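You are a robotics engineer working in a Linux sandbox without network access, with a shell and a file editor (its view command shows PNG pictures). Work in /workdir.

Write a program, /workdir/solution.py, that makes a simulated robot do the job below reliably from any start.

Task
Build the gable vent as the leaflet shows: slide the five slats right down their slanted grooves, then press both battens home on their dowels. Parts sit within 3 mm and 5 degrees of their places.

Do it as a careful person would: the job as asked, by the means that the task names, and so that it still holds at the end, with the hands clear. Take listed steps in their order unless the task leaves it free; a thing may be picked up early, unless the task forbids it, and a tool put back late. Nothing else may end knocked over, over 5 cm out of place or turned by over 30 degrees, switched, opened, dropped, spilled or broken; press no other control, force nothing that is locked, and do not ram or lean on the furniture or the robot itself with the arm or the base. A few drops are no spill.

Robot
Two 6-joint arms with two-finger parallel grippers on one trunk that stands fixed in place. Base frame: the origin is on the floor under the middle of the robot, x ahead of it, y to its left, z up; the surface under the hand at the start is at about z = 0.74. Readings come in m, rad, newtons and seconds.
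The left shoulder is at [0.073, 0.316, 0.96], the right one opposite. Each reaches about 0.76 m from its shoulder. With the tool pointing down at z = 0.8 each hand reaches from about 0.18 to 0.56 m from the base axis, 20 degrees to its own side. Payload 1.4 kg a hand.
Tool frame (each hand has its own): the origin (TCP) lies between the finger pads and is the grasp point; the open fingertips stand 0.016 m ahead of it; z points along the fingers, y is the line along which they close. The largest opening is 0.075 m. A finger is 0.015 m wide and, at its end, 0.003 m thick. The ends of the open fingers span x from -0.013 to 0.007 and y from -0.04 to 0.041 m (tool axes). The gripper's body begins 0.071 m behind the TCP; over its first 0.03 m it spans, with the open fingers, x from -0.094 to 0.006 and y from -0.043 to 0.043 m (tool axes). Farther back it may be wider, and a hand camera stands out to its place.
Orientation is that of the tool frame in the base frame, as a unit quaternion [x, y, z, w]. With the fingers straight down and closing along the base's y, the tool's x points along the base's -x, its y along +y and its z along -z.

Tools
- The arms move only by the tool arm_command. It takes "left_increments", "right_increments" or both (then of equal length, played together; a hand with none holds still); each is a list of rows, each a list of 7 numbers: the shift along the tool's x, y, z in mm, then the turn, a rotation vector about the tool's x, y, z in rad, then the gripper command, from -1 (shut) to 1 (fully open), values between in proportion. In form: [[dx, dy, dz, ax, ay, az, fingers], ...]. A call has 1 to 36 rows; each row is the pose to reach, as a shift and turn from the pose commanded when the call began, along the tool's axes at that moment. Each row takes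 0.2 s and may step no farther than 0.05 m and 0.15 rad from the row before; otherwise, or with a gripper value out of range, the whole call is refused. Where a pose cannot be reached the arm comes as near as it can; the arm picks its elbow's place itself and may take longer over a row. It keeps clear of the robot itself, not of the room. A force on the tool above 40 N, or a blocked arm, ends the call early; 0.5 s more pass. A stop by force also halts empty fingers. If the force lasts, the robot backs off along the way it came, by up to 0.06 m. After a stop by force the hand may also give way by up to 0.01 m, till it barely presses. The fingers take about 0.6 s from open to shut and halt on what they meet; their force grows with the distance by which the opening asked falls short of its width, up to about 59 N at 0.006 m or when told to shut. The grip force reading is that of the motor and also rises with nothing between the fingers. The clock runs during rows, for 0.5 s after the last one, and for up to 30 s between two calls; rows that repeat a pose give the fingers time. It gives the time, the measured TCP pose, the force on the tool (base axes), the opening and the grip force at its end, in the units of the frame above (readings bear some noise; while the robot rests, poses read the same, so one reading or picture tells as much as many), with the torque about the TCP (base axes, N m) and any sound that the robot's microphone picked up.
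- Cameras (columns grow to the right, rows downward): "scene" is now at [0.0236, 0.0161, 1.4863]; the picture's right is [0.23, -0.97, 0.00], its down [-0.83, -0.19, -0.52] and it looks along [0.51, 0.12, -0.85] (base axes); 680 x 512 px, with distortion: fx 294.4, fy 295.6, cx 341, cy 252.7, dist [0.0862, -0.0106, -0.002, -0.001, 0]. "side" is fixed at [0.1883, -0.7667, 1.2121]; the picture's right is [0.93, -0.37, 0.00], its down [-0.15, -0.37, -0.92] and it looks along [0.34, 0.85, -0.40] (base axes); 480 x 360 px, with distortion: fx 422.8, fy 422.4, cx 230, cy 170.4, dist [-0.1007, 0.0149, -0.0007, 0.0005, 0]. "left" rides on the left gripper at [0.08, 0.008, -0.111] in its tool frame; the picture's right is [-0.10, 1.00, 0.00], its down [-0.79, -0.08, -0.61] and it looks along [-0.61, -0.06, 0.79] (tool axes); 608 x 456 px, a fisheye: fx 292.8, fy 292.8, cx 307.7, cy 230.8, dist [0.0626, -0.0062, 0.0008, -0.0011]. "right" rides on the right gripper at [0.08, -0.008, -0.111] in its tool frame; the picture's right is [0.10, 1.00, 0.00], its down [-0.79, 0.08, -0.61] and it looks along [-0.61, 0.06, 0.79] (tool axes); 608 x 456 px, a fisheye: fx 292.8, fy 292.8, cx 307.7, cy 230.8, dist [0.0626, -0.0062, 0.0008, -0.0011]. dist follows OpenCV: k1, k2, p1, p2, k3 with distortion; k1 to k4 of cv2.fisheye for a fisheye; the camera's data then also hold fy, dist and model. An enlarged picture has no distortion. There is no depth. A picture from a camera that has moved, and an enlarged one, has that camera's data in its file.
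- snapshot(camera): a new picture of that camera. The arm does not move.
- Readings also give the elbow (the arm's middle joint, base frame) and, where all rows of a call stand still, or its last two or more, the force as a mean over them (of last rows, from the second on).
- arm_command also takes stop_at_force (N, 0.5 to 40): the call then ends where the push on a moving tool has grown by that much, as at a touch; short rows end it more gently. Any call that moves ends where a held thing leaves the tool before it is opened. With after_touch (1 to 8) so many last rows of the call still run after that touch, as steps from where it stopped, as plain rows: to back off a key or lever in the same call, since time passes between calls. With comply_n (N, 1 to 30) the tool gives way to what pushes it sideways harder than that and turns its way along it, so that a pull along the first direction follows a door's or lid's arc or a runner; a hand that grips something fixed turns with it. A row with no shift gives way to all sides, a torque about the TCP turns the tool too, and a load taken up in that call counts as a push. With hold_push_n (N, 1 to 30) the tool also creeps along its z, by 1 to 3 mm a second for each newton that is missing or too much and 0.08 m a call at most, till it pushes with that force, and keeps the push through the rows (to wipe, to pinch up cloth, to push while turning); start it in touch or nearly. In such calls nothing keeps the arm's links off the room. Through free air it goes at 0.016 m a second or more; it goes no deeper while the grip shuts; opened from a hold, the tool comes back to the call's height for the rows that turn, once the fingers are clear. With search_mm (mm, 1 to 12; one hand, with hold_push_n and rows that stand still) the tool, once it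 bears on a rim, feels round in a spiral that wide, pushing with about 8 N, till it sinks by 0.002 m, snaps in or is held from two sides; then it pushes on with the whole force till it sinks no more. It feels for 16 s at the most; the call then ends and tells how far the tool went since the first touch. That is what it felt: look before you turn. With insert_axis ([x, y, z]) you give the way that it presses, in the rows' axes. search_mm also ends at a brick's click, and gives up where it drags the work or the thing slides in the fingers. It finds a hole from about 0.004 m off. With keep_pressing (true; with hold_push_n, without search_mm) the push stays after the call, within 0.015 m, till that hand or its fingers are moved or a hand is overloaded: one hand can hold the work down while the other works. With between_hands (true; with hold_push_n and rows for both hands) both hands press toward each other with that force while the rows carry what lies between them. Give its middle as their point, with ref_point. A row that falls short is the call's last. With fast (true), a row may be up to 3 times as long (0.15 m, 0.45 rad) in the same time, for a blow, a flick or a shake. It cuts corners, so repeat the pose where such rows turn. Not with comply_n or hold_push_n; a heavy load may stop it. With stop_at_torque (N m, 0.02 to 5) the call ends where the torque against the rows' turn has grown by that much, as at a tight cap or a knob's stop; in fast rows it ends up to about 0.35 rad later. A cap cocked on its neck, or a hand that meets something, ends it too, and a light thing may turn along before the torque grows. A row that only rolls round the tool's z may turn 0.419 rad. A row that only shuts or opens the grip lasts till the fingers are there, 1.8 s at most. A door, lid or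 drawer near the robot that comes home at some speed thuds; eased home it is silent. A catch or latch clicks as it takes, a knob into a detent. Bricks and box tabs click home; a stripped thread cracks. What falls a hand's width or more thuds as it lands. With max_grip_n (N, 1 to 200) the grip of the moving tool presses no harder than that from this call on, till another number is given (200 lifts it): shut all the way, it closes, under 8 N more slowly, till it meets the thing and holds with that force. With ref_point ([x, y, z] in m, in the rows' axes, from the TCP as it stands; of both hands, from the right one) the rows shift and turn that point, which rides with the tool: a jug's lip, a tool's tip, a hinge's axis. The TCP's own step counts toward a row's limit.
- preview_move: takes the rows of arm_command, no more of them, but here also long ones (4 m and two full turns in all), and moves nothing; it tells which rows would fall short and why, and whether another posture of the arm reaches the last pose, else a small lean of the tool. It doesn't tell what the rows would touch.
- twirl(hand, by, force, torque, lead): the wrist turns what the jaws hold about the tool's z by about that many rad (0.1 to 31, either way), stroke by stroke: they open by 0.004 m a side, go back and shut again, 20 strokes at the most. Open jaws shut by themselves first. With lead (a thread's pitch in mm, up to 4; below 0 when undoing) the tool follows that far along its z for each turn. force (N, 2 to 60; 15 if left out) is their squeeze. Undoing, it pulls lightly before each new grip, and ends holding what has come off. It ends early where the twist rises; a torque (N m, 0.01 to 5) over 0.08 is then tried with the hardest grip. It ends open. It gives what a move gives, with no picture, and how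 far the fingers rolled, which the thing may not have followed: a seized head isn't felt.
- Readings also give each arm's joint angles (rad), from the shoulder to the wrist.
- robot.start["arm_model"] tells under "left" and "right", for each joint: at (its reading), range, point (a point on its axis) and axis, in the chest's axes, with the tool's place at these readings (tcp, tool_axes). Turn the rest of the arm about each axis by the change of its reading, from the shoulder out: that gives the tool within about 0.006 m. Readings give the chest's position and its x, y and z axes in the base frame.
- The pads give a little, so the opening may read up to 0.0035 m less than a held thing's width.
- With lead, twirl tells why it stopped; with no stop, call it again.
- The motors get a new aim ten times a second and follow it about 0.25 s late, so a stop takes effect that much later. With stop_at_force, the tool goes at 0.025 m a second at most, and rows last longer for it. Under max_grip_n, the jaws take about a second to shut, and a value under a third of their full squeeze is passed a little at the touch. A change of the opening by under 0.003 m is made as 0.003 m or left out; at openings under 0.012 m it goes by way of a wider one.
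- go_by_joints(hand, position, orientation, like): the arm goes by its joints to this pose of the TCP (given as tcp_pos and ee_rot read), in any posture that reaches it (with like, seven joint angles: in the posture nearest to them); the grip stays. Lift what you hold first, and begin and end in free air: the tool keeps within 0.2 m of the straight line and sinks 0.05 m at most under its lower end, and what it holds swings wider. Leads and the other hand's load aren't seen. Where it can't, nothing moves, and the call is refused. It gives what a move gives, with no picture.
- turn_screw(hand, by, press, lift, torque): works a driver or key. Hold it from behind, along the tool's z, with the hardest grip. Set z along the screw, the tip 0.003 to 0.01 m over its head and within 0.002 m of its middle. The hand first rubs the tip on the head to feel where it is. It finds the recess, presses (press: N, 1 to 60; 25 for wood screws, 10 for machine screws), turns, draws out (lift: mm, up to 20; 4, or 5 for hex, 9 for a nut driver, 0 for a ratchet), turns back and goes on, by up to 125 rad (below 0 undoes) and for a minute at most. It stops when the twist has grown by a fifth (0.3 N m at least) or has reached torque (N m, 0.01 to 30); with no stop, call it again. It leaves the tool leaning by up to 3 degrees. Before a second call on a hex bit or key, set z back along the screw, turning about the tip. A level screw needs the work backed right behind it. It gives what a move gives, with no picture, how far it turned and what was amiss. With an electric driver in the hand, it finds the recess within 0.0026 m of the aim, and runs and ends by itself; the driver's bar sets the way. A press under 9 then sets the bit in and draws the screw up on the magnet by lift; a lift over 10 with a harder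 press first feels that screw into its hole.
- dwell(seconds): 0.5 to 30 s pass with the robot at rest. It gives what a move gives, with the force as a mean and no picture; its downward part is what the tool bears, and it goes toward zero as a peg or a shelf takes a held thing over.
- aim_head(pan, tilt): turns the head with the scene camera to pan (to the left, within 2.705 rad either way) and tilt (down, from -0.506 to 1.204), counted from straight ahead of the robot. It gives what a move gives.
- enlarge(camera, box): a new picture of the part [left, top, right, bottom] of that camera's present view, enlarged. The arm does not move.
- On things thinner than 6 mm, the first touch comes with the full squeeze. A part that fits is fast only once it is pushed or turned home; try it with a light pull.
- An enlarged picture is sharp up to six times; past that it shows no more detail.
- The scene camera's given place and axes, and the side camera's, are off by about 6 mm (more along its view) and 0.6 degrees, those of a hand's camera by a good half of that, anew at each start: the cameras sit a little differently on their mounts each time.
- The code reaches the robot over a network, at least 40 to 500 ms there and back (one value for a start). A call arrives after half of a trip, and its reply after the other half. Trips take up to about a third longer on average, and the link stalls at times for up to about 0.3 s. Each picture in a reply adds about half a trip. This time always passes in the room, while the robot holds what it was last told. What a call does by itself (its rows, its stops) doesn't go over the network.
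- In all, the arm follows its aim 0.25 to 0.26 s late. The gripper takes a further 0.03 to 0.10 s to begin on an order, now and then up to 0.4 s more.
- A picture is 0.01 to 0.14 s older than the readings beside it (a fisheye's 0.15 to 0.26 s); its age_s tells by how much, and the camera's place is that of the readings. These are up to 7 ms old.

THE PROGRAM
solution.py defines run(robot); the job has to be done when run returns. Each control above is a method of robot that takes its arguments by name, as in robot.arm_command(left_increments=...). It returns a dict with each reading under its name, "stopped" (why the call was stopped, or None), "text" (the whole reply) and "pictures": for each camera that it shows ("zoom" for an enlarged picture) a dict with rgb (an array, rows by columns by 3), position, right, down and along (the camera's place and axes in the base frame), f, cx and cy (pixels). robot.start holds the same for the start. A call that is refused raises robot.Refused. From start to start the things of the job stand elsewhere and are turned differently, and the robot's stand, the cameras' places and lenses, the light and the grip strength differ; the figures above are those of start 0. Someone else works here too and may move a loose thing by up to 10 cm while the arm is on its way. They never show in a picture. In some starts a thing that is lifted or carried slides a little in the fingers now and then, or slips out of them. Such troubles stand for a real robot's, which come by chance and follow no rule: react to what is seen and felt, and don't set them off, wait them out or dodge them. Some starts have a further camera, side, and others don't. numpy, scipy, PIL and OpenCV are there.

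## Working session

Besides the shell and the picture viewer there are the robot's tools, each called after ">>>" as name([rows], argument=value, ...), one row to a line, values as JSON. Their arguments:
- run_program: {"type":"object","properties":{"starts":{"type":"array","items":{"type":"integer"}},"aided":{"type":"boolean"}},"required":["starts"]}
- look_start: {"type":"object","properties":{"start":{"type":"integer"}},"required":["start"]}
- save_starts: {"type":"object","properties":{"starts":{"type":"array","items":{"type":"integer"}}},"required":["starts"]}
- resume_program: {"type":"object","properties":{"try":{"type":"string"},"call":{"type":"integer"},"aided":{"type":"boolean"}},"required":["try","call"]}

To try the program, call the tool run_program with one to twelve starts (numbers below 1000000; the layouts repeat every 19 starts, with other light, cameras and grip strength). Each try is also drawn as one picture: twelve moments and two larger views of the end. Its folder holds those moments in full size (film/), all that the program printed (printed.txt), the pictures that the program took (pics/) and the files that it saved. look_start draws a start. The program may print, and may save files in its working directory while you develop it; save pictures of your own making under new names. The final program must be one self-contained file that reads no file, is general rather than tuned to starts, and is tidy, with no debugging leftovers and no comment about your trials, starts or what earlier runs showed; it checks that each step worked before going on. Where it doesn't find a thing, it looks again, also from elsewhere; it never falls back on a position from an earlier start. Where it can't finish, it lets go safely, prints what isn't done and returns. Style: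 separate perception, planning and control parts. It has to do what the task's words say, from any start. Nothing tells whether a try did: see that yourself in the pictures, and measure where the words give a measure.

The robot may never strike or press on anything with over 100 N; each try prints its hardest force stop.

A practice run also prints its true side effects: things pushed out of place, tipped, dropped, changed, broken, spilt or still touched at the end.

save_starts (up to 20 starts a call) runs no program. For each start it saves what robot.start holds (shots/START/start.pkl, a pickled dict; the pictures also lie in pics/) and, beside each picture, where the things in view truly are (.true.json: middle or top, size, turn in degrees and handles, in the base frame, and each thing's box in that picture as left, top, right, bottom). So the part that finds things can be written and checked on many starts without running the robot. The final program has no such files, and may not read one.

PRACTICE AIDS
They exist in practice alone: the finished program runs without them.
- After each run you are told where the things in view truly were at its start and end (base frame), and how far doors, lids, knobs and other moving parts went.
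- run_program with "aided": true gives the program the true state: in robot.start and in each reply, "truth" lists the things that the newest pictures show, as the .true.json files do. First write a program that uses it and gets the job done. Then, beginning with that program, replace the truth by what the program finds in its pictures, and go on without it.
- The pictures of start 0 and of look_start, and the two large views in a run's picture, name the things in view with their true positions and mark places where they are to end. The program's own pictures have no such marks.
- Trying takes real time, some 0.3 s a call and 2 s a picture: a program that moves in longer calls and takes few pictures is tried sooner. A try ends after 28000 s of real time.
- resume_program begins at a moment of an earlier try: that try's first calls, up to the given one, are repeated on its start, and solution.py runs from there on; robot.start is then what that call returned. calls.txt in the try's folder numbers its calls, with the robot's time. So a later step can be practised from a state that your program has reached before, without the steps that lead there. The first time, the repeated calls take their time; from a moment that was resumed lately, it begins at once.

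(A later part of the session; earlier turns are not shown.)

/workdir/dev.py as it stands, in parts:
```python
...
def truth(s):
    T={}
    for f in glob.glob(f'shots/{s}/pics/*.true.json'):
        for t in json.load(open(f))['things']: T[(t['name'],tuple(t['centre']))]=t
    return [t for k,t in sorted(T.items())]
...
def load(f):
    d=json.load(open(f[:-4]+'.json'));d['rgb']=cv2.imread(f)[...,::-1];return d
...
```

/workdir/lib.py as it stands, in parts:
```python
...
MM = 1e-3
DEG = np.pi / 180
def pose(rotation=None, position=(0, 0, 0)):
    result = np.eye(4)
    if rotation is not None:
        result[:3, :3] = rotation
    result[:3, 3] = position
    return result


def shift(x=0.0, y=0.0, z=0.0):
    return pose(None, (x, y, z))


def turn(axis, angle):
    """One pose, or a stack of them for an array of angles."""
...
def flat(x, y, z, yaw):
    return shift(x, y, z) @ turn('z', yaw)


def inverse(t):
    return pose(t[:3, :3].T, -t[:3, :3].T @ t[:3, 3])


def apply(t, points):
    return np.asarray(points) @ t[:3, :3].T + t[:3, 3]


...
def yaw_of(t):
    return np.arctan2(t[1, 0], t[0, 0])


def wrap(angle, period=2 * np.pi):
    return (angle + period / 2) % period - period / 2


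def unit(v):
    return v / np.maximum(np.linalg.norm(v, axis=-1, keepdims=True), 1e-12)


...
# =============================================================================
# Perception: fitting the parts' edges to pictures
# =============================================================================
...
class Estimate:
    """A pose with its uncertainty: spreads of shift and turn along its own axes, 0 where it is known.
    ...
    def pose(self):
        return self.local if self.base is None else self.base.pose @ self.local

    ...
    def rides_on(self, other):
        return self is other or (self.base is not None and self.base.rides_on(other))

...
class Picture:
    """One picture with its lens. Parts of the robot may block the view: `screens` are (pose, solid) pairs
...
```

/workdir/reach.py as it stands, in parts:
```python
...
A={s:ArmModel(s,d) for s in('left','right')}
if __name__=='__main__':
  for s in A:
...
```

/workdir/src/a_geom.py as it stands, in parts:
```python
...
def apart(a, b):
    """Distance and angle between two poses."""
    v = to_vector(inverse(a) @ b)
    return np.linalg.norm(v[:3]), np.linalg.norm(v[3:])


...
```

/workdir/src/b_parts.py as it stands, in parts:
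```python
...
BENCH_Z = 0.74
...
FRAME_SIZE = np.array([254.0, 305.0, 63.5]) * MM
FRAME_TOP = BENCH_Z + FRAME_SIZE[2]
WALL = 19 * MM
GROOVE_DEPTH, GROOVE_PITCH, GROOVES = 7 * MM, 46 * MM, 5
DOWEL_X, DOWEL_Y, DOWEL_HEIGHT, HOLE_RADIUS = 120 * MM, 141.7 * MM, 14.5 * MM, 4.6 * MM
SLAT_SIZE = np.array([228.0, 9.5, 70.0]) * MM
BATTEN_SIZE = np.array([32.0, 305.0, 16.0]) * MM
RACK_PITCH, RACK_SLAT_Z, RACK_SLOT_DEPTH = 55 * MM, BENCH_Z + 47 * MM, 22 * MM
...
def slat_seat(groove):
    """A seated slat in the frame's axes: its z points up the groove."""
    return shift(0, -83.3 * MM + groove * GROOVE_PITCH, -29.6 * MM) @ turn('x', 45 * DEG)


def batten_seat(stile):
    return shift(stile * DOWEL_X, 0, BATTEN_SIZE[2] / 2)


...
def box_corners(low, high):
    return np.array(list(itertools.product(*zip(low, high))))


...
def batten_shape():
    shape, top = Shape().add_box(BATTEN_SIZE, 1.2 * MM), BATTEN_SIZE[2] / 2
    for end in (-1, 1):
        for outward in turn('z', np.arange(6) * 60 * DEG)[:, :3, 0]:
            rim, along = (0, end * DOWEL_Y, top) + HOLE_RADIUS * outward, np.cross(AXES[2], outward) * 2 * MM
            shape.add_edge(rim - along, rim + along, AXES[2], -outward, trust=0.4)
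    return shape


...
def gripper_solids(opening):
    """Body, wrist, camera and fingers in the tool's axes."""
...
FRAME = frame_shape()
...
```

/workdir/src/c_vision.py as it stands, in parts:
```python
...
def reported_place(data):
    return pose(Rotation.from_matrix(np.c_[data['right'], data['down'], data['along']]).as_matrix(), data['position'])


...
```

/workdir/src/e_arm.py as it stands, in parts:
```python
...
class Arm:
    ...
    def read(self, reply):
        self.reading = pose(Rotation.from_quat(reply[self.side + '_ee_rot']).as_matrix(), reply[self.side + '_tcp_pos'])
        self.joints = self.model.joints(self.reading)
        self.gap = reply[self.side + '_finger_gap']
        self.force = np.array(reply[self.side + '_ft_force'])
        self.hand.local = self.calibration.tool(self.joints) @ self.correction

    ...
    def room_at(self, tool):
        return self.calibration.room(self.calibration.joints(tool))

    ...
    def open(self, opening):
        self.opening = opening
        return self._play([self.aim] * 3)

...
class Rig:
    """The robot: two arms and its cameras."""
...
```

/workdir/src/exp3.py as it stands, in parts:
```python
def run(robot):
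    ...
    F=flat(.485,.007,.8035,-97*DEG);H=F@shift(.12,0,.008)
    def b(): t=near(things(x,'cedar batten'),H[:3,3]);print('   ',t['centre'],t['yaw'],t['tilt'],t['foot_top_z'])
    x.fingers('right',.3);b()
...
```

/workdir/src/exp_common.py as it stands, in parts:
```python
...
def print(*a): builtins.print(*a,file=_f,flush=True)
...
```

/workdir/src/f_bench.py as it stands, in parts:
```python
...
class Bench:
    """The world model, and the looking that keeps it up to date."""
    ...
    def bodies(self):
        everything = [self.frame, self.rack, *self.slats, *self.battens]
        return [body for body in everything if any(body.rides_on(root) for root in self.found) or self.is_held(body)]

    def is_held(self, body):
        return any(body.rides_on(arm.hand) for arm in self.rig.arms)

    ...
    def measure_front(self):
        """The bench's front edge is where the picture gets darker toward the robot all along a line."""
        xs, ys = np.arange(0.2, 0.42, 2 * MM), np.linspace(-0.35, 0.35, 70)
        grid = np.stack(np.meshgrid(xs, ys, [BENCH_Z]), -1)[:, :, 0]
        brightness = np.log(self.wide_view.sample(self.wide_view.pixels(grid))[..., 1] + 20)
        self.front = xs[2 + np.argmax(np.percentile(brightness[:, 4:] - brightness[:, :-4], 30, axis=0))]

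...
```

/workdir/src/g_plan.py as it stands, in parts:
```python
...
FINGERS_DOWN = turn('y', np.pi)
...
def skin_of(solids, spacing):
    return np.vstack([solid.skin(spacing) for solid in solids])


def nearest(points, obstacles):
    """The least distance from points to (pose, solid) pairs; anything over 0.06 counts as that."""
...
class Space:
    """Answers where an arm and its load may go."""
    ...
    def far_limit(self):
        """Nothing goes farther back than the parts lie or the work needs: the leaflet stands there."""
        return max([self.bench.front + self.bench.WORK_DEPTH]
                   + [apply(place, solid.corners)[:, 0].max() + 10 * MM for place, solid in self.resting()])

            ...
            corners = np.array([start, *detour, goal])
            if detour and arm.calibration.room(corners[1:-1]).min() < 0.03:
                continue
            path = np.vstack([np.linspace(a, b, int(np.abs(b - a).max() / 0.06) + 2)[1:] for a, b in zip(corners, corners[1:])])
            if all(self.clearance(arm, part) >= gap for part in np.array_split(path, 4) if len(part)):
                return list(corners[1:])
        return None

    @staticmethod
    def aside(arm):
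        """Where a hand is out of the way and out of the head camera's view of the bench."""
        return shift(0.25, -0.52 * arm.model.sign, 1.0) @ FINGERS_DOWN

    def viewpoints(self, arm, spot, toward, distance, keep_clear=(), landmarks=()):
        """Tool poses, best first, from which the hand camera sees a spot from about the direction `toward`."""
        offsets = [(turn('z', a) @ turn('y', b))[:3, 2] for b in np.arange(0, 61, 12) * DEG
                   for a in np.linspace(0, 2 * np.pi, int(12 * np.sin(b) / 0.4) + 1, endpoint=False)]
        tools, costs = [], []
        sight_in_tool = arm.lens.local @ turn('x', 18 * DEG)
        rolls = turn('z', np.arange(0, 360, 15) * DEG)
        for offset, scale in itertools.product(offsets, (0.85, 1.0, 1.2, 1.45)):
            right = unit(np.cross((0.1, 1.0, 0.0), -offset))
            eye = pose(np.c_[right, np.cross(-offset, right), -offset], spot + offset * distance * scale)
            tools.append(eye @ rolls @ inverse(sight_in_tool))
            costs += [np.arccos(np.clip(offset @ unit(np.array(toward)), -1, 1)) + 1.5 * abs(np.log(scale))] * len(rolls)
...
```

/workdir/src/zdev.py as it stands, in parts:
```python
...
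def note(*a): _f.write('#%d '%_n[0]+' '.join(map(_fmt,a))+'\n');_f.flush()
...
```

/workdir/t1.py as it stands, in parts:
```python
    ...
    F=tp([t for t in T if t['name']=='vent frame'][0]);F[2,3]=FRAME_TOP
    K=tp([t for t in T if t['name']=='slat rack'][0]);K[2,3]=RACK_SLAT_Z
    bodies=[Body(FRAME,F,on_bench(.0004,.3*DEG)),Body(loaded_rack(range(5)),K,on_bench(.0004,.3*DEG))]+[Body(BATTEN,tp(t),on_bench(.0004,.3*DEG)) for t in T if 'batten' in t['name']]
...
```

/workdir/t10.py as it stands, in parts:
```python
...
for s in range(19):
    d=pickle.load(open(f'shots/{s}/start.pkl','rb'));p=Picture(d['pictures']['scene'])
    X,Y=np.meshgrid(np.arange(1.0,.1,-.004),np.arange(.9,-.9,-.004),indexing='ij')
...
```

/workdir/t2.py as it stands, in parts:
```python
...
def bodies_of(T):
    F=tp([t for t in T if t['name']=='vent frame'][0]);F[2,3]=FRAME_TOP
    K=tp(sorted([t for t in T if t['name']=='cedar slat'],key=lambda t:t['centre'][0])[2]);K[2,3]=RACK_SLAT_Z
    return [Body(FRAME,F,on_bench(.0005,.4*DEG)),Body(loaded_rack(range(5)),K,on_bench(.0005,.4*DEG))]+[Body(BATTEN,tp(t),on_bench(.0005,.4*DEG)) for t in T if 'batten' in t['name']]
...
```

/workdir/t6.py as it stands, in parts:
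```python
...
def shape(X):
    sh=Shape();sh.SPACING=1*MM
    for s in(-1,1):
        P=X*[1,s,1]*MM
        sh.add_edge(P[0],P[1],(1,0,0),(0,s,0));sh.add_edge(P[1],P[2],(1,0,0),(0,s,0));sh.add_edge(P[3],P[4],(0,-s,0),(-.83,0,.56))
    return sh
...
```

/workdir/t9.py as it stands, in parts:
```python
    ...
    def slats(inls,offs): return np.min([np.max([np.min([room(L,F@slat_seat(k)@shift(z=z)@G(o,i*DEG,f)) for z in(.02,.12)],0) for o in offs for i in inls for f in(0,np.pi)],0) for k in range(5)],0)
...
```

```bash
cd /workdir; python3 - <<'E'
import re
p='src/b_parts.py';s=open(p).read()
s=s.replace("BATTEN_SIZE = np.array([32.0, 305.0, 16.0]) * MM","BATTEN_SIZE = np.array([305.0, 32.0, 16.0]) * MM")
s=s.replace("return shift(stile * DOWEL_X, 0, BATTEN_SIZE[2] / 2)","return shift(stile * DOWEL_X, 0, BATTEN_SIZE[2] / 2) @ turn('z', 90 * DEG)")
s=s.replace("(0, end * DOWEL_Y, top) + HOLE_RADIUS","(end * DOWEL_Y, 0, top) + HOLE_RADIUS")
open(p,'w').write(s)
p='src/g_plan.py';s=open(p).read()
s=s.replace('''    @staticmethod
    def aside(arm):''','''    @staticmethod
    def above(arm, tool, rise):
        """A pose over the given one, drawn back toward the shoulder as far as the arm's reach asks for."""
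        inward = unit((arm.model.base - tool[:3, 3]) * (1, 1, 0))
        places = np.array([shift(*(inward * back + (0, 0, rise))) for back in np.linspace(0, 0.5 * rise, 6)]) @ tool
        return places[np.argmax(np.minimum(arm.room_at(places), min(0.25, arm.room_at(tool)) - 0.02))]

    @staticmethod
    def aside(arm):''')
open(p,'w').write(s)
E
cat > src/h_grips.py <<'E'


# =============================================================================
# Planning: how to hold the parts, and where the frame and the rack have to stand
# =============================================================================

EITHER_END = turn('z', np.array([0, np.pi]))
SLAT_GRIP_Z = SLAT_SIZE[2] / 2 - 4 * MM
BATTEN_GRIP_Z = 21 * MM - BATTEN_SIZE[2] / 2
WALL_GRIP_Z = -16 * MM
POISED, LET_GO = 100 * MM, np.arange(14, 44, 3) * MM   # heights of a slat over its seat, along the groove
SLAT_RELEASE_OPENING = 18 * MM


def holds(offsets, height, leans):
    """Tool poses in the axes of a part that lies along x and is taken from above, and how awkward each one is."""
    pairs = list(itertools.product(np.array(offsets) * MM, np.array(leans) * DEG))
    return (np.array([shift(offset, 0, height) @ turn('y', lean) @ FINGERS_DOWN for offset, lean in pairs]),
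            np.array([abs(offset) / 0.1 + abs(lean) / (60 * DEG) for offset, lean in pairs]))


SLAT_HOLDS = holds((0, -30, 30), SLAT_GRIP_Z, (0, -10, 10, -20))
BATTEN_HOLDS = holds((0, -35, 35), BATTEN_GRIP_Z, (0, -12, 12, -24, 24))
WALL_HOLDS = holds((0, -40, 40, -80, 80), WALL_GRIP_Z, (0, -20, 20))
RAILS = [shift(y=side * (FRAME_SIZE[1] - WALL) / 2) for side in (-1, 1)]
STILES = [shift(side * (FRAME_SIZE[0] - WALL) / 2) @ turn('z', 90 * DEG) for side in (-1, 1)]


def strain(arm, tools):
    """How hard tool poses are for an arm: 0 where it has room to spare, infinite where it can't take them."""
    room = arm.room_at(tools)
    return np.where(room < 0.13, np.inf, 4 * np.maximum(0.35 - room, 0))


def release_height(groove, hold):
    """How far over its seat a slat has to be let go for the gripper to stay clear of the frame."""
    points = skin_of(tuple(gripper_solids(SLAT_RELEASE_OPENING)), 5 * MM)
    walls = [(np.eye(4), solid) for solid in FRAME.solids]
    return next((height for height in LET_GO
                 if nearest(apply(slat_seat(groove) @ shift(z=height) @ hold, points), walls) > 4 * MM), LET_GO[-1])


def outline_gaps(frames, points):
    """For each frame pose, the distance in plan from the frame to the nearest of the points."""
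    gaps = np.full(len(frames), np.inf)
    for point in points:
        local = np.einsum('nji,nj->ni', frames[:, :2, :2], point[:2] - frames[:, :2, 3])
        gaps = np.minimum(gaps, (np.abs(local) - FRAME_SIZE[:2] / 2).max(1))
    return gaps


class Planner:
    """Chooses holds, and places for the frame and the rack, so that every step is within the arms' reach."""

    OUT_OF_REACH = 2.5      # the cost of a batten that needs a further move of the frame
    MOVE = 0.6              # the cost of one move of the frame
    LIFTS = ((40 * MM, 0.0), (110 * MM, 0.7), (0.0, 0.4))

    def __init__(self, space):
        self.space, self.bench, self.rig = space, space.bench, space.rig

    def _holds(self, arm, usual):
        """The usual holds, or the one that the arm has on its load."""
        return usual if arm.load is None else (inverse(arm.load.local)[None], np.zeros(1))

    def fitting(self, arm, seats, heights, usual):
        """The cost of bringing a part to each seat: seats x holds x its two ways round."""
        tools, costs = self._holds(arm, usual)
        ways = [seats[:, None, None] @ (shift(z=height) @ EITHER_END @ tools[:, None]) for height in heights]
        return np.max([strain(arm, way) for way in ways], 0) + costs[:, None]

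    def slat_fitting(self, frames, groove):
        return self.fitting(self.rig.left, frames @ slat_seat(groove), (LET_GO[2], POISED), SLAT_HOLDS)

    def batten_fitting(self, frames, stile):
        return self.fitting(self.rig.right, frames @ batten_seat(stile), (0, 40 * MM), BATTEN_HOLDS)

    def slat_hold(self, place, fitting=0.0):
        """The best hold on a slat that stands in the rack, and its cost. The slot allows a slight lean."""
        arm, (tools, costs) = self.rig.left, SLAT_HOLDS
        leans = np.array([0, -4, 4]) * DEG
        pivot = shift(z=SLAT_GRIP_Z)
        tools = (pivot @ turn('x', leans) @ inverse(pivot))[:, None, None] @ EITHER_END[:, None] @ tools
        costs = np.maximum(strain(arm, place @ tools), strain(arm, shift(z=25 * MM) @ place @ tools)) + costs + fitting
        costs = costs + 0.25 * (leans != 0)[:, None, None]
        best = np.unravel_index(np.argmin(costs), costs.shape)
        return tools[best], costs[best]

    def rack_pull(self, slats, fitting):
        """How far the rack should come toward the robot, along its length, for its slats to be within reach."""
        rack, frame = self.bench.rack.pose, self.bench.frame.pose[None]
        corners = box_corners((-SLAT_SIZE[0] / 2, -135 * MM, 0), (SLAT_SIZE[0] / 2, 135 * MM, 0))
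        outline = np.vstack([np.linspace(a, b, 12) for a, b in itertools.combinations(corners[::2], 2)])
        least_gap = min(15 * MM, outline_gaps(frame, apply(rack, outline))[0])
        costs = {}
        for pull in np.arange(0, 131, 10) * MM:
            moved = rack @ shift(y=-pull)
            overhang = self.bench.front - apply(moved, (0, -135 * MM, 0))[0]
            if pull and (overhang > 35 * MM or outline_gaps(frame, apply(moved, outline))[0] < least_gap):
                break
            costs[pull] = max(self.slat_hold(moved @ slat.local, fitting)[1] for slat in slats) + 0.4 * (pull > 0) + 4 * pull
        return min(costs, key=costs.get)

    def batten_hold(self, batten, stile):
        """The best hold on a batten that lies on the bench, and its cost."""
        arm, tools = self.rig.right, EITHER_END[:, None] @ BATTEN_HOLDS[0]
        costs = strain(arm, batten.pose @ tools) + self.batten_fitting(self.bench.frame.pose[None], stile)[0].min(1)
        best = np.unravel_index(np.argmin(costs), costs.shape)
        return tools[best], costs[best]

    def service(self, frames, grooves, stiles):
        """The cost of the remaining work for each frame pose; infinite where not even its next part can be done."""
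        battens = np.array([self.batten_fitting(frames, stile).min((1, 2)) for stile in stiles])
        cost = np.minimum(battens, self.OUT_OF_REACH).mean(0)
        if not grooves:
            return np.where(np.isinf(battens).all(0), np.inf, cost)
        return cost + np.max([self.slat_fitting(frames, groove).min((1, 2)) for groove in {grooves[0], grooves[-1]}], 0)

    def _gaps(self, frames, over=0.0):
        """For each frame pose, the room to spare beside the things that stand higher than `over` on the bench."""
        gaps = np.full(len(frames), np.inf)
        for body in self.bench.bodies():
            if not body.rides_on(self.bench.frame) and not self.bench.is_held(body):
                points = apply(body.pose, skin_of(tuple(body.shape.solids), 40 * MM))
                points = np.unique(np.round(points[points[:, 2] > BENCH_Z + over, :2], 2), axis=0)
                gaps = np.minimum(gaps, outline_gaps(frames, points))
        return gaps

    def _depths(self, frames):
        """How far each frame pose reaches toward the robot and away from it."""
        half = np.abs(frames[:, 0, :2]) @ FRAME_SIZE[:2] / 2
        return frames[:, 0, 3] - half, frames[:, 0, 3] + half

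    def _spots(self):
        """Poses at which the frame can be put down."""
        xs, ys, yaws = np.arange(0.38, 0.61, 0.02), np.arange(-0.2, 0.17, 0.02), np.arange(-180, 180, 10) * DEG
        spots = np.array([flat(x, y, FRAME_TOP, yaw) for x, y, yaw in itertools.product(xs, ys, yaws)])
        near, far = self._depths(spots)
        spots = spots[(near > self.bench.front + 8 * MM) & (far < self.space.far_limit())]
        return spots[self._gaps(spots) > 28 * MM]

    def _way(self, arm, hold, goal, lift):
        """Frame poses from its place to the goal if it can be taken there at that height, else None."""
        start = flat(*self.bench.frame.pose[:2, 3], FRAME_TOP, yaw_of(self.bench.frame.pose))
        shares = np.linspace(0, 1, 13)
        straight = np.array([pose(start[:3, :3], start[:3, 3] + share * (goal - start)[:3, 3]) for share in shares])
        turned = wrap(yaw_of(goal) - yaw_of(start))
        for angle, late in itertools.product((turned, turned - np.sign(turned) * 2 * np.pi), (1, 3, 1 / 3)):
            way = shift(z=lift) @ straight @ turn('z', angle * shares ** late)
            gaps = self._gaps(way, max(lift - 22 * MM, 0))
            if (gaps.min() >= min(15 * MM, gaps[0] - 2 * MM) and self._depths(way)[1].max() < self.space.far_limit() + 10 * MM
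                    and arm.room_at(way @ hold).min() > 0.1):
                return list(way)
        return None

    def frame_move(self, arms, grooves, stiles):
        """The next move of the frame as (arm, hold, poses), or None where it is best left as it stands."""
        here, loaded = self.bench.frame.pose, len(grooves) < GROOVES
        staying = self.service(here[None], grooves, stiles)[0]
        if staying < self.MOVE or (loaded and np.isfinite(staying)):
            return None
        spots = self._spots()
        walls = RAILS if loaded else RAILS + STILES
        choices = [(arm, wall @ end @ tool, self.MOVE + cost) for arm in arms for wall in walls for end in EITHER_END
                   for tool, cost in zip(*WALL_HOLDS)]
        strains = np.array([strain(arm, spots @ hold) / 2 for arm, hold, _ in choices]).reshape(len(choices), -1)
        prices = np.array([cost for *_, cost in choices])[:, None]
        to_go = self.service(spots, grooves, stiles)
        for _ in range(2):
            to_go = np.minimum(to_go, (strains + prices + (strains + to_go).min(1, keepdims=True, initial=np.inf)).min(0) + 0.3)
        turns = np.abs(wrap(np.arctan2(spots[:, 1, 0], spots[:, 0, 0]) - yaw_of(here)))
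        costs = to_go + strains + prices + np.linalg.norm((spots - here)[:, :2, 3], axis=1) + 0.05 * turns
        costs = costs + np.array([strain(arm, here @ hold) / 2 for arm, hold, _ in choices])[:, None]
        best, least = None, staying
        for index in np.argsort(costs, axis=None)[:400]:
            (arm, hold, _), goal, cost = choices[index // len(spots)], spots[index % len(spots)], costs.flat[index]
            for lift, extra in self.LIFTS[2:] if loaded else self.LIFTS:
                way = self._way(arm, hold, goal, lift) if cost + extra < least else None
                if way is not None:
                    best, least = (arm, hold, way), cost + extra
        note('frame move', staying, least, best and [best[0].side, best[1], best[2][-1]])
        return best
E
cat > t12.py <<'E'
from dev import *
import lib,sys
lib.note=lambda *a:None
FR=dict(zip(range(19),[0]*19))
def setup(s,front=None):
    class R:
        start=pickle.load(open(f'shots/{s}/start.pkl','rb'))
    rig=Rig(R)
    Bench._lens_place=staticmethod(lambda arm,data:Estimate(inverse(arm.reading)@reported_place(data),base=arm.hand))
    B=Bench(rig);T=truth(s)
    g=lambda n:[t for t in T if t['name']==n]
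    t=g('vent frame')[0];B.frame.local=flat(*t['centre'][:2],FRAME_TOP,t['yaw']*DEG)
    t=g('slat rack')[0];B.rack.local=flat(*t['centre'][:2],RACK_SLAT_Z,t['yaw']*DEG)
    for b,t in zip(B.battens,g('cedar batten')): b.local=flat(*t['centre'],t['yaw']*DEG)
    B.found=[B.frame,B.rack,*B.battens]
    d=R.start['pictures']['scene'];B.wide_view=Picture(d,Estimate(reported_place(d)));B.measure_front()
    S=Space(B);return rig,B,S,Planner(S)
def f(a): return '(%.0f,%.0f,%.0f|%.0f)'%(*(a[:3,3]*1000),yaw_of(a)/DEG)
if __name__=='__main__':
  for s in map(int,sys.argv[1:]) if sys.argv[1:] else range(19):
    rig,B,S,P=setup(s);t0=time.time();out='%d front %.3f %s'%(s,B.front,f(B.frame.pose))
    def mv(gr,st):
        global out
        for i in range(4):
            m=P.frame_move(rig.arms,gr,st)
            if m is None: break
            out+=' ->%s%s%s'%(m[0].side[0],np.round(m[1][:2,3]*1000).astype(int),f(m[2][-1]));B.frame.local=flat(*m[2][-1][:2,3],FRAME_TOP,yaw_of(m[2][-1]))
    mv([4,3,2,1,0],[-1,1])
    F=B.frame.pose[None]
    out+=' slat %.2f %.2f'%(P.slat_fitting(F,4).min(),P.slat_fitting(F,0).min())
    fit=P.slat_fitting(F,4)[0].min(1)-SLAT_HOLDS[1]
    pull=P.rack_pull(B.slats,fit);out+=' pull %.0f (%.2f)'%(pull*1000,P.slat_hold(B.rack.pose@shift(y=-pull)@B.slats[4].local,fit)[1])
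    for k,b in enumerate(B.slats): b.base=B.frame;b.local=slat_seat(k)
    st=[-1,1];bt=list(B.battens)
    while st:
        mv([],st)
        c,b,k=min(((P.batten_hold(b,k)[1],b,k) for b in bt for k in st),key=lambda x:x[0]);out+=' bat %d %.2f'%(k,c)
        st.remove(k);bt.remove(b);b.base=B.frame;b.local=batten_seat(k)
    print(out,'%.0fs'%(time.time()-t0),flush=True)
E
python3 t12.py
```

```text
0 front 0.276 (522,93,804|-77) slat 0.00 0.00 pull 70 (0.00) bat 1 0.75 bat -1 inf 0s
1 front 0.276 (495,-68,804|-82) slat 0.17 0.00 pull 110 (0.17) bat 1 0.20 bat -1 0.75 0s
2 front 0.276 (506,-95,804|-89) slat 0.33 0.00 pull 60 (0.33) bat 1 0.20 bat -1 0.75 0s
3 front 0.276 (499,30,804|-11) slat inf inf pull 0 (inf) bat -1 0.20 ->l[ -40 -143](480,80,804|-100) bat 1 0.20 0s
4 front 0.288 (538,-12,804|-88) slat 0.17 0.00 pull 60 (0.17) bat 1 0.40 ->r[   0 -143](500,-20,804|-60) bat -1 0.40 0s
5 front 0.276 (485,8,804|-97) slat 0.00 0.00 pull 60 (0.03) bat 1 0.20 ->r[   0 -143](480,-0,804|-60) bat -1 0.99 0s
6 front 0.228 (425,9,804|80) slat inf inf pull 0 (inf) bat -1 0.00 bat 1 1.60 0s
7 front 0.280 (522,113,804|-96) slat 0.00 0.00 pull 0 (inf) bat 1 0.64 bat -1 inf 0s
8 front 0.330 (576,-21,804|6) slat inf inf pull 0 (inf) bat -1 0.20 ->l[  0 143](500,20,804|-10) ->l[ -80 -143](540,20,804|-110) bat 1 0.20 0s
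9 front 0.334 (554,-67,804|-68) slat 0.63 0.33 pull 70 (0.88) bat -1 0.75 bat 1 0.75 0s
10 front 0.276 (514,29,804|78) slat inf inf pull 0 (inf) bat -1 0.20 ->l[  0 143](460,-60,804|100) bat 1 inf 0s
11 front 0.296 (504,-128,804|-81) slat 0.63 0.17 pull 60 (0.63) bat 1 0.20 bat -1 0.40 0s
12 front 0.274 (527,-114,804|84) slat inf inf pull 0 (inf) bat -1 0.20 bat 1 1.31 0s
13 front 0.286 (463,14,804|-84) slat 0.00 0.00 pull 90 (0.00) bat 1 0.20 bat -1 inf 0s
14 front 0.284 (512,85,804|-88) slat 0.00 0.00 pull 50 (0.00) bat 1 0.40 bat -1 inf 0s
15 front 0.338 (557,-111,804|77) slat inf inf pull 0 (inf) bat -1 0.20 ->r[  0 143](520,-200,804|100) bat 1 0.75 0s
16 front 0.284 (497,42,804|14) slat inf inf pull 0 (inf) bat -1 0.16 bat 1 inf 0s
17 front 0.270 (472,26,804|-175) slat 0.00 0.00 pull 110 (0.00) bat 1 0.00 ->l[   0 -143](440,40,804|170) ->l[  0 143](440,-0,804|90) bat -1 0.00 0s
18 front 0.286 (475,58,804|-84) slat 0.00 0.00 pull 40 (0.00) bat 1 0.20 ->l[   0 -143](480,40,804|-20) bat -1 0.20 0s
```

```bash
cd /workdir; cat > t13.py <<'E'
from t12 import *
for s in (6,3,10,12,16,0,13):
    rig,B,S,P=setup(s)
    sp=P._spots();sv=P.service(sp,[4,3,2,1,0],[-1,1]);print(s,len(sp),S.far_limit(),np.isfinite(sv).sum(),[(f(sp[i]),round(sv[i],2)) for i in np.argsort(sv)[:4]])
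    print([ (a.side,np.isfinite([strain(a,B.frame.pose@w@e@t) for w in RAILS+STILES for e in EITHER_END for t in WALL_HOLDS[0]]).sum()) for a in rig.arms])
E
python3 t13.py
```

```text
6 0 0.6928945223759366 0 []
[('left', np.int64(33)), ('right', np.int64(30))]
3 0 0.6760000000000002 0 []
[('left', np.int64(29)), ('right', np.int64(17))]
10 0 0.6995722938457608 0 []
[('left', np.int64(31)), ('right', np.int64(16))]
12 0 0.7019397038786537 0 []
[('left', np.int64(8)), ('right', np.int64(28))]
16 0 0.6840000000000002 0 []
[('left', np.int64(22)), ('right', np.int64(22))]
0 0 0.7091602187814192 0 []
[('left', np.int64(23)), ('right', np.int64(12))]
13 0 0.6860000000000002 0 []
[('left', np.int64(25)), ('right', np.int64(24))]
```

```bash
cd /workdir; sed -i "s/b.local=flat(\*t\['centre'\],t\['yaw'\]\*DEG)/b.local=flat(*t['centre'],(t['yaw']+90)*DEG)/" t12.py; python3 t12.py
```

```text
0 front 0.276 (522,93,804|-77) slat 0.00 0.00 pull 70 (0.00) bat 1 0.75 ->l[   0 -143](460,100,804|-0) bat -1 0.40 0s
1 front 0.276 (495,-68,804|-82) slat 0.17 0.00 pull 110 (0.17) bat 1 0.20 bat -1 0.75 0s
2 front 0.276 (506,-95,804|-89) slat 0.33 0.00 pull 60 (0.33) bat 1 0.20 bat -1 0.75 0s
3 front 0.276 (499,30,804|-11) ->l[-118   40](440,-20,844|-90) slat 0.00 0.00 pull 60 (0.17) bat 1 0.00 bat -1 0.96 0s
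4 front 0.288 (538,-12,804|-88) ->r[   0 -143](460,-40,844|-90) slat 0.00 0.00 pull 60 (0.00) bat 1 0.06 bat -1 0.76 0s
5 front 0.276 (485,8,804|-97) ->l[   0 -143](440,-60,844|-90) slat 0.00 0.00 pull 60 (0.03) bat 1 0.20 bat -1 0.40 0s
6 front 0.228 (425,9,804|80) ->r[-118    0](380,-0,844|180) slat 0.00 0.00 pull 120 (0.00) bat 1 0.00 bat -1 0.75 0s
7 front 0.280 (522,113,804|-96) slat 0.00 0.00 pull 0 (inf) bat 1 0.64 ->l[   0 -143](460,120,804|10) bat -1 0.20 0s
8 front 0.330 (576,-21,804|6) ->r[-118  -40](500,-60,844|-90) slat 0.17 0.00 pull 80 (0.17) bat 1 0.20 bat -1 1.35 0s
9 front 0.334 (554,-67,804|-68) ->r[   0 -143](500,-80,844|-90) slat 0.17 0.00 pull 70 (0.42) bat 1 0.20 bat -1 0.75 0s
10 front 0.276 (514,29,804|78) ->l[  0 143](460,20,844|10) ->r[   0 -143](480,-0,844|-70) slat 0.00 0.00 pull 0 (0.49) bat 1 0.40 bat -1 0.75 0s
11 front 0.296 (504,-128,804|-81) ->r[   0 -143](460,-80,844|-90) slat 0.00 0.00 pull 110 (0.04) bat 1 0.00 bat -1 0.40 0s
12 front 0.274 (527,-114,804|84) slat inf inf pull 0 (inf) bat -1 0.20 bat 1 1.31 0s
13 front 0.286 (463,14,804|-84) slat 0.00 0.00 pull 90 (0.00) bat 1 0.20 ->r[   0 -143](480,-60,804|-80) bat -1 0.40 0s
14 front 0.284 (512,85,804|-88) slat 0.00 0.00 pull 50 (0.00) bat 1 0.40 ->l[   0 -143](500,120,804|-70) ->l[   0 -143](500,120,804|-70) ->l[   0 -143](500,120,804|-70) ->l[   0 -143](500,120,804|-70) bat -1 inf 1s
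15 front 0.338 (557,-111,804|77) ->r[  0 143](480,-120,844|0) ->r[   0 -143](520,-100,844|-80) slat 0.42 0.17 pull 70 (0.58) bat 1 0.20 bat -1 inf 1s
16 front 0.284 (497,42,804|14) ->r[-118  -80](480,20,844|-80) slat 0.00 0.00 pull 90 (0.00) bat 1 0.20 ->l[   0 -143](420,60,804|0) bat -1 0.20 1s
17 front 0.270 (472,26,804|-175) slat 0.00 0.00 pull 110 (0.00) bat 1 0.00 ->r[  0 143](480,-60,804|110) bat -1 0.20 0s
18 front 0.286 (475,58,804|-84) slat 0.00 0.00 pull 40 (0.00) bat 1 0.20 ->r[   0 -143](500,-100,804|-60) bat -1 0.20 0s
```

```bash
cd /workdir; python3 - <<'E'
p='src/h_grips.py';s=open(p).read()
a=s.index("        rack, frame = self.bench.rack.pose");b=s.index("        costs = {}")
s=s[:a]+'''        rack, frame = self.bench.rack.pose, self.bench.frame.pose[None]
        outline = apply(inverse(rack), np.vstack([footprint(body) for body in (self.bench.rack, *slats)]))
        least_gap = min(12 * MM, outline_gaps(frame, apply(rack, outline))[0])
'''+s[b:]
s=s.replace("overhang = self.bench.front - apply(moved, (0, -135 * MM, 0))[0]","overhang = self.bench.front - apply(moved, (0, outline[:, 1].min(), 0))[0]")
s=s.replace('''def outline_gaps(''','''def footprint(body, over=0.0):
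    """Points that cover in plan what of a body stands higher than `over` on the bench."""
    points = apply(body.pose, skin_of(tuple(body.shape.solids), 30 * MM))
    points = points[points[:, 2] > BENCH_Z + over]
    return points[np.unique(np.round(points[:, :2] / (8 * MM)), axis=0, return_index=True)[1]]


def outline_gaps(''')
a=s.index("    def service(");b=s.index("    def _depths(")
s=s[:a]+'''    @staticmethod
    def finger_room(frames, batten):
        """For each frame pose, whether the fingers can get at a batten on the bench."""
        sides = [(x * MM, side * BATTEN_SIZE[1] / 2, 0) for x in (-30, 0, 30) for side in (-1, 1)]
        return outline_gaps(frames, apply(batten.pose, sides)) > 26 * MM

    def service(self, frames, grooves, stiles):
        """The cost of the remaining work for each frame pose; infinite where not even its next part can be done."""
        fittings = np.array([self.batten_fitting(frames, stile).min((1, 2)) for stile in stiles])
        free = np.array([self.finger_room(frames, batten) | self.bench.is_held(batten) for batten in self.bench.battens
                         if batten.base is not self.bench.frame])
        cost = np.minimum(fittings, self.OUT_OF_REACH).mean(0) + self.OUT_OF_REACH * (~free).mean(0)
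        if not grooves:
            return np.where(np.isfinite(fittings).any(0) & free.any(0), cost, np.inf)
        return cost + np.max([self.slat_fitting(frames, groove).min((1, 2)) for groove in {grooves[0], grooves[-1]}], 0)

    def _gaps(self, frames, over=0.0):
        """For each frame pose, the room to spare beside the things that stand higher than `over` on the bench."""
        others = [body for body in self.bench.bodies() if not body.rides_on(self.bench.frame) and not self.bench.is_held(body)]
        return outline_gaps(frames, [point for body in others for point in footprint(body, over)])

'''+s[b:]
s=s.replace('''        """Poses at which the frame can be put down."""''','''        """Poses at which the frame can be put down, and how tight each one is."""''')
s=s.replace("        return spots[self._gaps(spots) > 28 * MM]","        gaps = self._gaps(spots)\n        return spots[gaps > 10 * MM], 25 * np.maximum(30 * MM - gaps[gaps > 10 * MM], 0)")
s=s.replace("        spots = self._spots()\n","        spots, tightness = self._spots()\n")
s=s.replace("        strains = np.array([strain(arm, spots @ hold) / 2 for arm, hold, _ in choices]).reshape(len(choices), -1)","        strains = np.array([strain(arm, spots @ hold) + tightness for arm, hold, _ in choices]) / 2")
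s=s.replace("+ 0.05 * turns","+ (1.0 if loaded else 0.05) * turns")
s=s.replace("np.arange(-0.2, 0.17, 0.02)","np.arange(-0.2, 0.17, 0.01)")
s=s.replace("gaps.min() >= min(15 * MM, gaps[0] - 2 * MM)","gaps.min() >= min(15 * MM, gaps[0] - 2 * MM, gaps[-1] - 2 * MM)")
open(p,'w').write(s)
p='t12.py';s=open(p).read()
s=s.replace("c,b,k=min(((P.batten_hold(b,k)[1],b,k) for b in bt for k in st),key=lambda x:x[0])","b=min(bt,key=lambda b:apart(b.pose,B.frame.pose)[0]);c,k=min(((P.batten_hold(b,k)[1],k) for k in st),key=lambda x:x[0])")
open(p,'w').write(s)
E
python3 t12.py
```

```text
0 front 0.276 (522,93,804|-77) slat 0.00 0.00 pull 70 (0.00) bat 1 0.75 ->l[   0 -143](460,-50,804|-80) bat -1 0.40 1s
1 front 0.276 (495,-68,804|-82) slat 0.17 0.00 pull 110 (0.17) bat 1 0.20 bat -1 0.75 0s
2 front 0.276 (506,-95,804|-89) ->r[118   0](460,-80,844|-90) slat 0.00 0.00 pull 110 (0.00) bat 1 0.00 bat -1 0.40 0s
3 front 0.276 (499,30,804|-11) ->r[   0 -143](480,30,844|-60) slat 0.00 0.17 pull 60 (0.17) bat 1 0.40 bat -1 0.75 1s
4 front 0.288 (538,-12,804|-88) ->l[   0 -143](460,-40,844|-90) slat 0.00 0.00 pull 60 (0.00) bat 1 0.06 bat -1 0.76 0s
5 front 0.276 (485,8,804|-97) ->l[   0 -143](440,-60,844|-90) slat 0.00 0.00 pull 60 (0.03) bat 1 0.20 bat -1 0.40 1s
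6 front 0.228 (425,9,804|80) ->r[-118    0](380,-10,844|180) slat 0.00 0.00 pull 120 (0.00) bat 1 0.00 bat -1 0.75 1s
7 front 0.280 (522,113,804|-96) slat 0.00 0.00 pull 80 (0.58) bat 1 0.64 ->l[   0 -143](460,-70,804|-90) bat -1 0.45 1s
8 front 0.330 (576,-21,804|6) ->r[-118  -40](500,-80,844|-90) slat 0.17 0.00 pull 80 (0.17) bat 1 0.20 bat -1 0.75 1s
9 front 0.334 (554,-67,804|-68) ->r[   0 -143](500,-80,844|-90) slat 0.17 0.00 pull 70 (0.42) bat 1 0.20 bat -1 0.75 1s
10 front 0.276 (514,29,804|78) ->l[  0 143](500,40,844|120) ->r[  0 143](420,0,914|180) slat 0.00 0.00 pull 0 (0.25) bat 1 0.00 bat -1 inf 2s
11 front 0.296 (504,-128,804|-81) ->r[   0 -143](460,-80,844|-90) slat 0.00 0.00 pull 110 (0.04) bat 1 0.00 bat -1 0.40 0s
12 front 0.274 (527,-114,804|84) ->r[  0 143](520,-110,844|90) ->r[  0 143](520,-110,844|90) ->r[  0 143](520,-110,844|90) ->r[  0 143](520,-110,844|90) slat inf inf pull 0 (inf) bat -1 0.20 bat 1 0.75 1s
13 front 0.286 (463,14,804|-84) slat 0.00 0.00 pull 90 (0.00) bat 1 0.20 ->r[   0 -143](480,-60,804|-80) bat -1 0.40 1s
14 front 0.284 (512,85,804|-88) slat 0.00 0.00 pull 50 (0.00) bat 1 0.40 ->l[   0 -143](460,-80,804|-90) bat -1 0.40 1s
15 front 0.338 (557,-111,804|77) ->r[  0 143](480,-120,844|0) ->r[   0 -143](520,-130,844|-80) slat 0.63 0.17 pull 60 (0.88) bat 1 0.20 bat -1 inf 1s
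16 front 0.284 (497,42,804|14) ->r[-118  -40](480,10,844|-70) slat 0.00 0.00 pull 90 (0.00) bat 1 0.40 bat -1 0.75 0s
17 front 0.270 (472,26,804|-175) slat 0.00 0.00 pull 110 (0.00) bat 1 0.00 ->l[   0 -143](420,-120,804|-180) bat -1 0.77 1s
18 front 0.286 (475,58,804|-84) slat 0.00 0.00 pull 40 (0.00) bat 1 0.20 ->r[   0 -143](480,-130,804|-80) bat -1 0.20 1s
```

```bash
cd /workdir; python3 - <<'E'
p='src/h_grips.py';s=open(p).read()
s=s.replace("holds((0, -35, 35), BATTEN_GRIP_Z","holds((0, -30, 30, -60, 60), BATTEN_GRIP_Z")
a=s.index("    def slat_hold(");b=s.index("    def rack_pull(")
s=s[:a]+'''    @staticmethod
    def taking(arm, place, usual, slant, later):
        """The best hold on a resting part and its cost, given what each usual hold costs later on.
        The fingers may come in askew by `slant`: the part rights itself as they shut."""
        slants, pivot = np.array([0, -slant, slant]), shift(z=usual[0][0, 2, 3])
        tools = (pivot @ turn('x', slants) @ inverse(pivot))[:, None, None] @ EITHER_END[:, None] @ usual[0]
        costs = np.maximum(strain(arm, place @ tools), strain(arm, shift(z=25 * MM) @ place @ tools)) + later
        costs = costs + 3.5 * np.abs(slants)[:, None, None]
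        best = np.unravel_index(np.argmin(costs), costs.shape)
        return tools[best], costs[best]

    def slat_hold(self, place, groove):
        later = self.slat_fitting(self.bench.frame.pose[None], groove)[0].min(1)
        return self.taking(self.rig.left, place, SLAT_HOLDS, 4 * DEG, later)

    def batten_hold(self, place, stile):
        later = self.batten_fitting(self.bench.frame.pose[None], stile)[0].min(1)
        return self.taking(self.rig.right, place, BATTEN_HOLDS, 9 * DEG, later)

'''+s[b:]
a=s.index("    def batten_hold(self, batten");b=s.index("    @staticmethod\n    def finger_room")
s=s[:a]+s[b:]
s=s.replace("def rack_pull(self, slats, fitting):","def rack_pull(self, slats, groove):")
s=s.replace("max(self.slat_hold(moved @ slat.local, fitting)[1] for slat in slats)","self.slat_hold(moved @ slats[-1].local, groove)[1]")
a=s.index("    def _way(");b=s.index("    def frame_move(")
s=s[:a]+'''    def _way(self, arm, hold, goal, lift):
        """Frame poses from its place to the goal if it can be taken there at that height, else None."""
        start = flat(*self.bench.frame.pose[:2, 3], FRAME_TOP + lift, yaw_of(self.bench.frame.pose))
        shares = np.linspace(0, 1, 13)
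        turned = wrap(yaw_of(goal) - yaw_of(start))
        near_limit, far_limit = self.bench.front * (lift == 0), self.space.far_limit() + 10 * MM
        for angle, inward, sideways in itertools.product((turned, turned - np.sign(turned) * 2 * np.pi),
                                                         (0, 0.04, 0.08), (0, -0.03, 0.03)):
            way = start @ turn('z', angle * shares)
            way[:, :2, 3] += np.outer(shares, (goal - start)[:2, 3]) + np.outer(np.sin(np.pi * shares) ** 0.7, (-inward, sideways))
            near, far = self._depths(way)
            if near.min() > min(near_limit, near[0] - MM) and far.max() < far_limit and arm.room_at(way @ hold).min() > 0.1:
                gaps = self._gaps(way, max(lift - 22 * MM, 0))
                if gaps.min() >= min(15 * MM, gaps[0] - 2 * MM, gaps[-1] - 2 * MM):
                    return list(way)
        return None

'''+s[b:]
s=s.replace('''        to_go = self.service(spots, grooves, stiles)
''','''        to_go = serving = self.service(spots, grooves, stiles)
''')
s=s.replace('''        costs = to_go + strains''','''        to_go = np.where(turns < 25 * DEG, serving, to_go)
        costs = to_go + strains''')
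s=s.replace("np.sin(np.pi * shares) ** 0.7","np.abs(np.sin(np.pi * shares)) ** 0.7")
open(p,'w').write(s)
p='t12.py';s=open(p).read()
s=s.replace("P.batten_hold(b,k)","P.batten_hold(b.pose,k)").replace("P.rack_pull(B.slats,fit)","P.rack_pull(B.slats,4)").replace("local,fit)[1]","local,4)[1]")
open(p,'w').write(s)
E
python3 t12.py
```

```text
0 front 0.276 (522,93,804|-77) ->l[-118    0](480,70,844|-60) slat 0.00 0.00 pull 70 (0.00) bat 1 0.55 bat -1 1.02 2s
1 front 0.276 (495,-68,804|-82) slat 0.17 0.00 pull 110 (0.17) bat 1 0.20 bat -1 0.70 0s
2 front 0.276 (506,-95,804|-89) ->r[118   0](460,-80,844|-90) slat 0.00 0.00 pull 110 (0.00) bat 1 0.00 bat -1 0.40 0s
3 front 0.276 (499,30,804|-11) ->r[   0 -143](480,30,844|-60) slat 0.00 0.17 pull 60 (0.17) bat 1 0.40 bat -1 0.70 1s
4 front 0.288 (538,-12,804|-88) ->r[   0 -143](480,-30,844|-80) slat 0.00 0.00 pull 60 (0.00) bat 1 0.20 bat -1 0.70 0s
5 front 0.276 (485,8,804|-97) ->l[   0 -143](440,-60,844|-90) slat 0.00 0.00 pull 60 (0.03) bat 1 0.20 bat -1 0.40 1s
6 front 0.228 (425,9,804|80) ->l[  0 143](400,10,844|170) slat 0.00 0.00 pull 120 (0.00) bat 1 0.00 bat -1 0.70 1s
7 front 0.280 (522,113,804|-96) slat 0.00 0.00 pull 80 (0.58) bat 1 0.64 ->l[   0 -143](460,-70,804|-90) bat -1 0.45 1s
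8 front 0.330 (576,-21,804|6) ->r[-118  -40](500,-80,844|-90) slat 0.17 0.00 pull 80 (0.17) bat 1 0.20 bat -1 0.74 1s
9 front 0.334 (554,-67,804|-68) ->r[   0 -143](500,-90,844|-90) slat 0.18 0.00 pull 70 (0.42) bat 1 0.20 bat -1 0.70 1s
10 front 0.276 (514,29,804|78) ->l[ 40 143](420,30,844|-180) slat 0.00 0.00 pull 0 (0.25) bat 1 0.00 bat -1 inf 1s
11 front 0.296 (504,-128,804|-81) ->r[   0 -143](460,-80,844|-90) slat 0.00 0.00 pull 110 (0.04) bat 1 0.00 bat -1 0.40 0s
12 front 0.274 (527,-114,804|84) ->r[-118    0](420,-100,844|180) ->r[   0 -143](440,-110,844|-90) slat 0.17 0.00 pull 90 (0.21) bat -1 0.20 bat 1 0.20 1s
13 front 0.286 (463,14,804|-84) slat 0.00 0.00 pull 90 (0.00) bat 1 0.20 bat -1 1.72 0s
14 front 0.284 (512,85,804|-88) slat 0.00 0.00 pull 50 (0.00) bat 1 0.40 ->l[   0 -143](460,-80,804|-90) bat -1 0.40 1s
15 front 0.338 (557,-111,804|77) ->r[  0 143](480,-110,844|0) ->r[   0 -143](520,-100,844|-80) slat 0.42 0.17 pull 70 (0.58) bat 1 0.20 bat -1 1.74 1s
16 front 0.284 (497,42,804|14) ->r[-118  -40](480,20,844|-70) slat 0.00 0.00 pull 90 (0.00) bat 1 0.40 bat -1 1.00 1s
17 front 0.270 (472,26,804|-175) slat 0.00 0.00 pull 110 (0.00) bat 1 0.00 ->r[  0 143](420,-120,804|-180) bat -1 0.76 1s
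18 front 0.286 (475,58,804|-84) slat 0.00 0.00 pull 40 (0.00) bat 1 0.20 ->r[   0 -143](480,-130,804|-80) bat -1 0.20 1s
```

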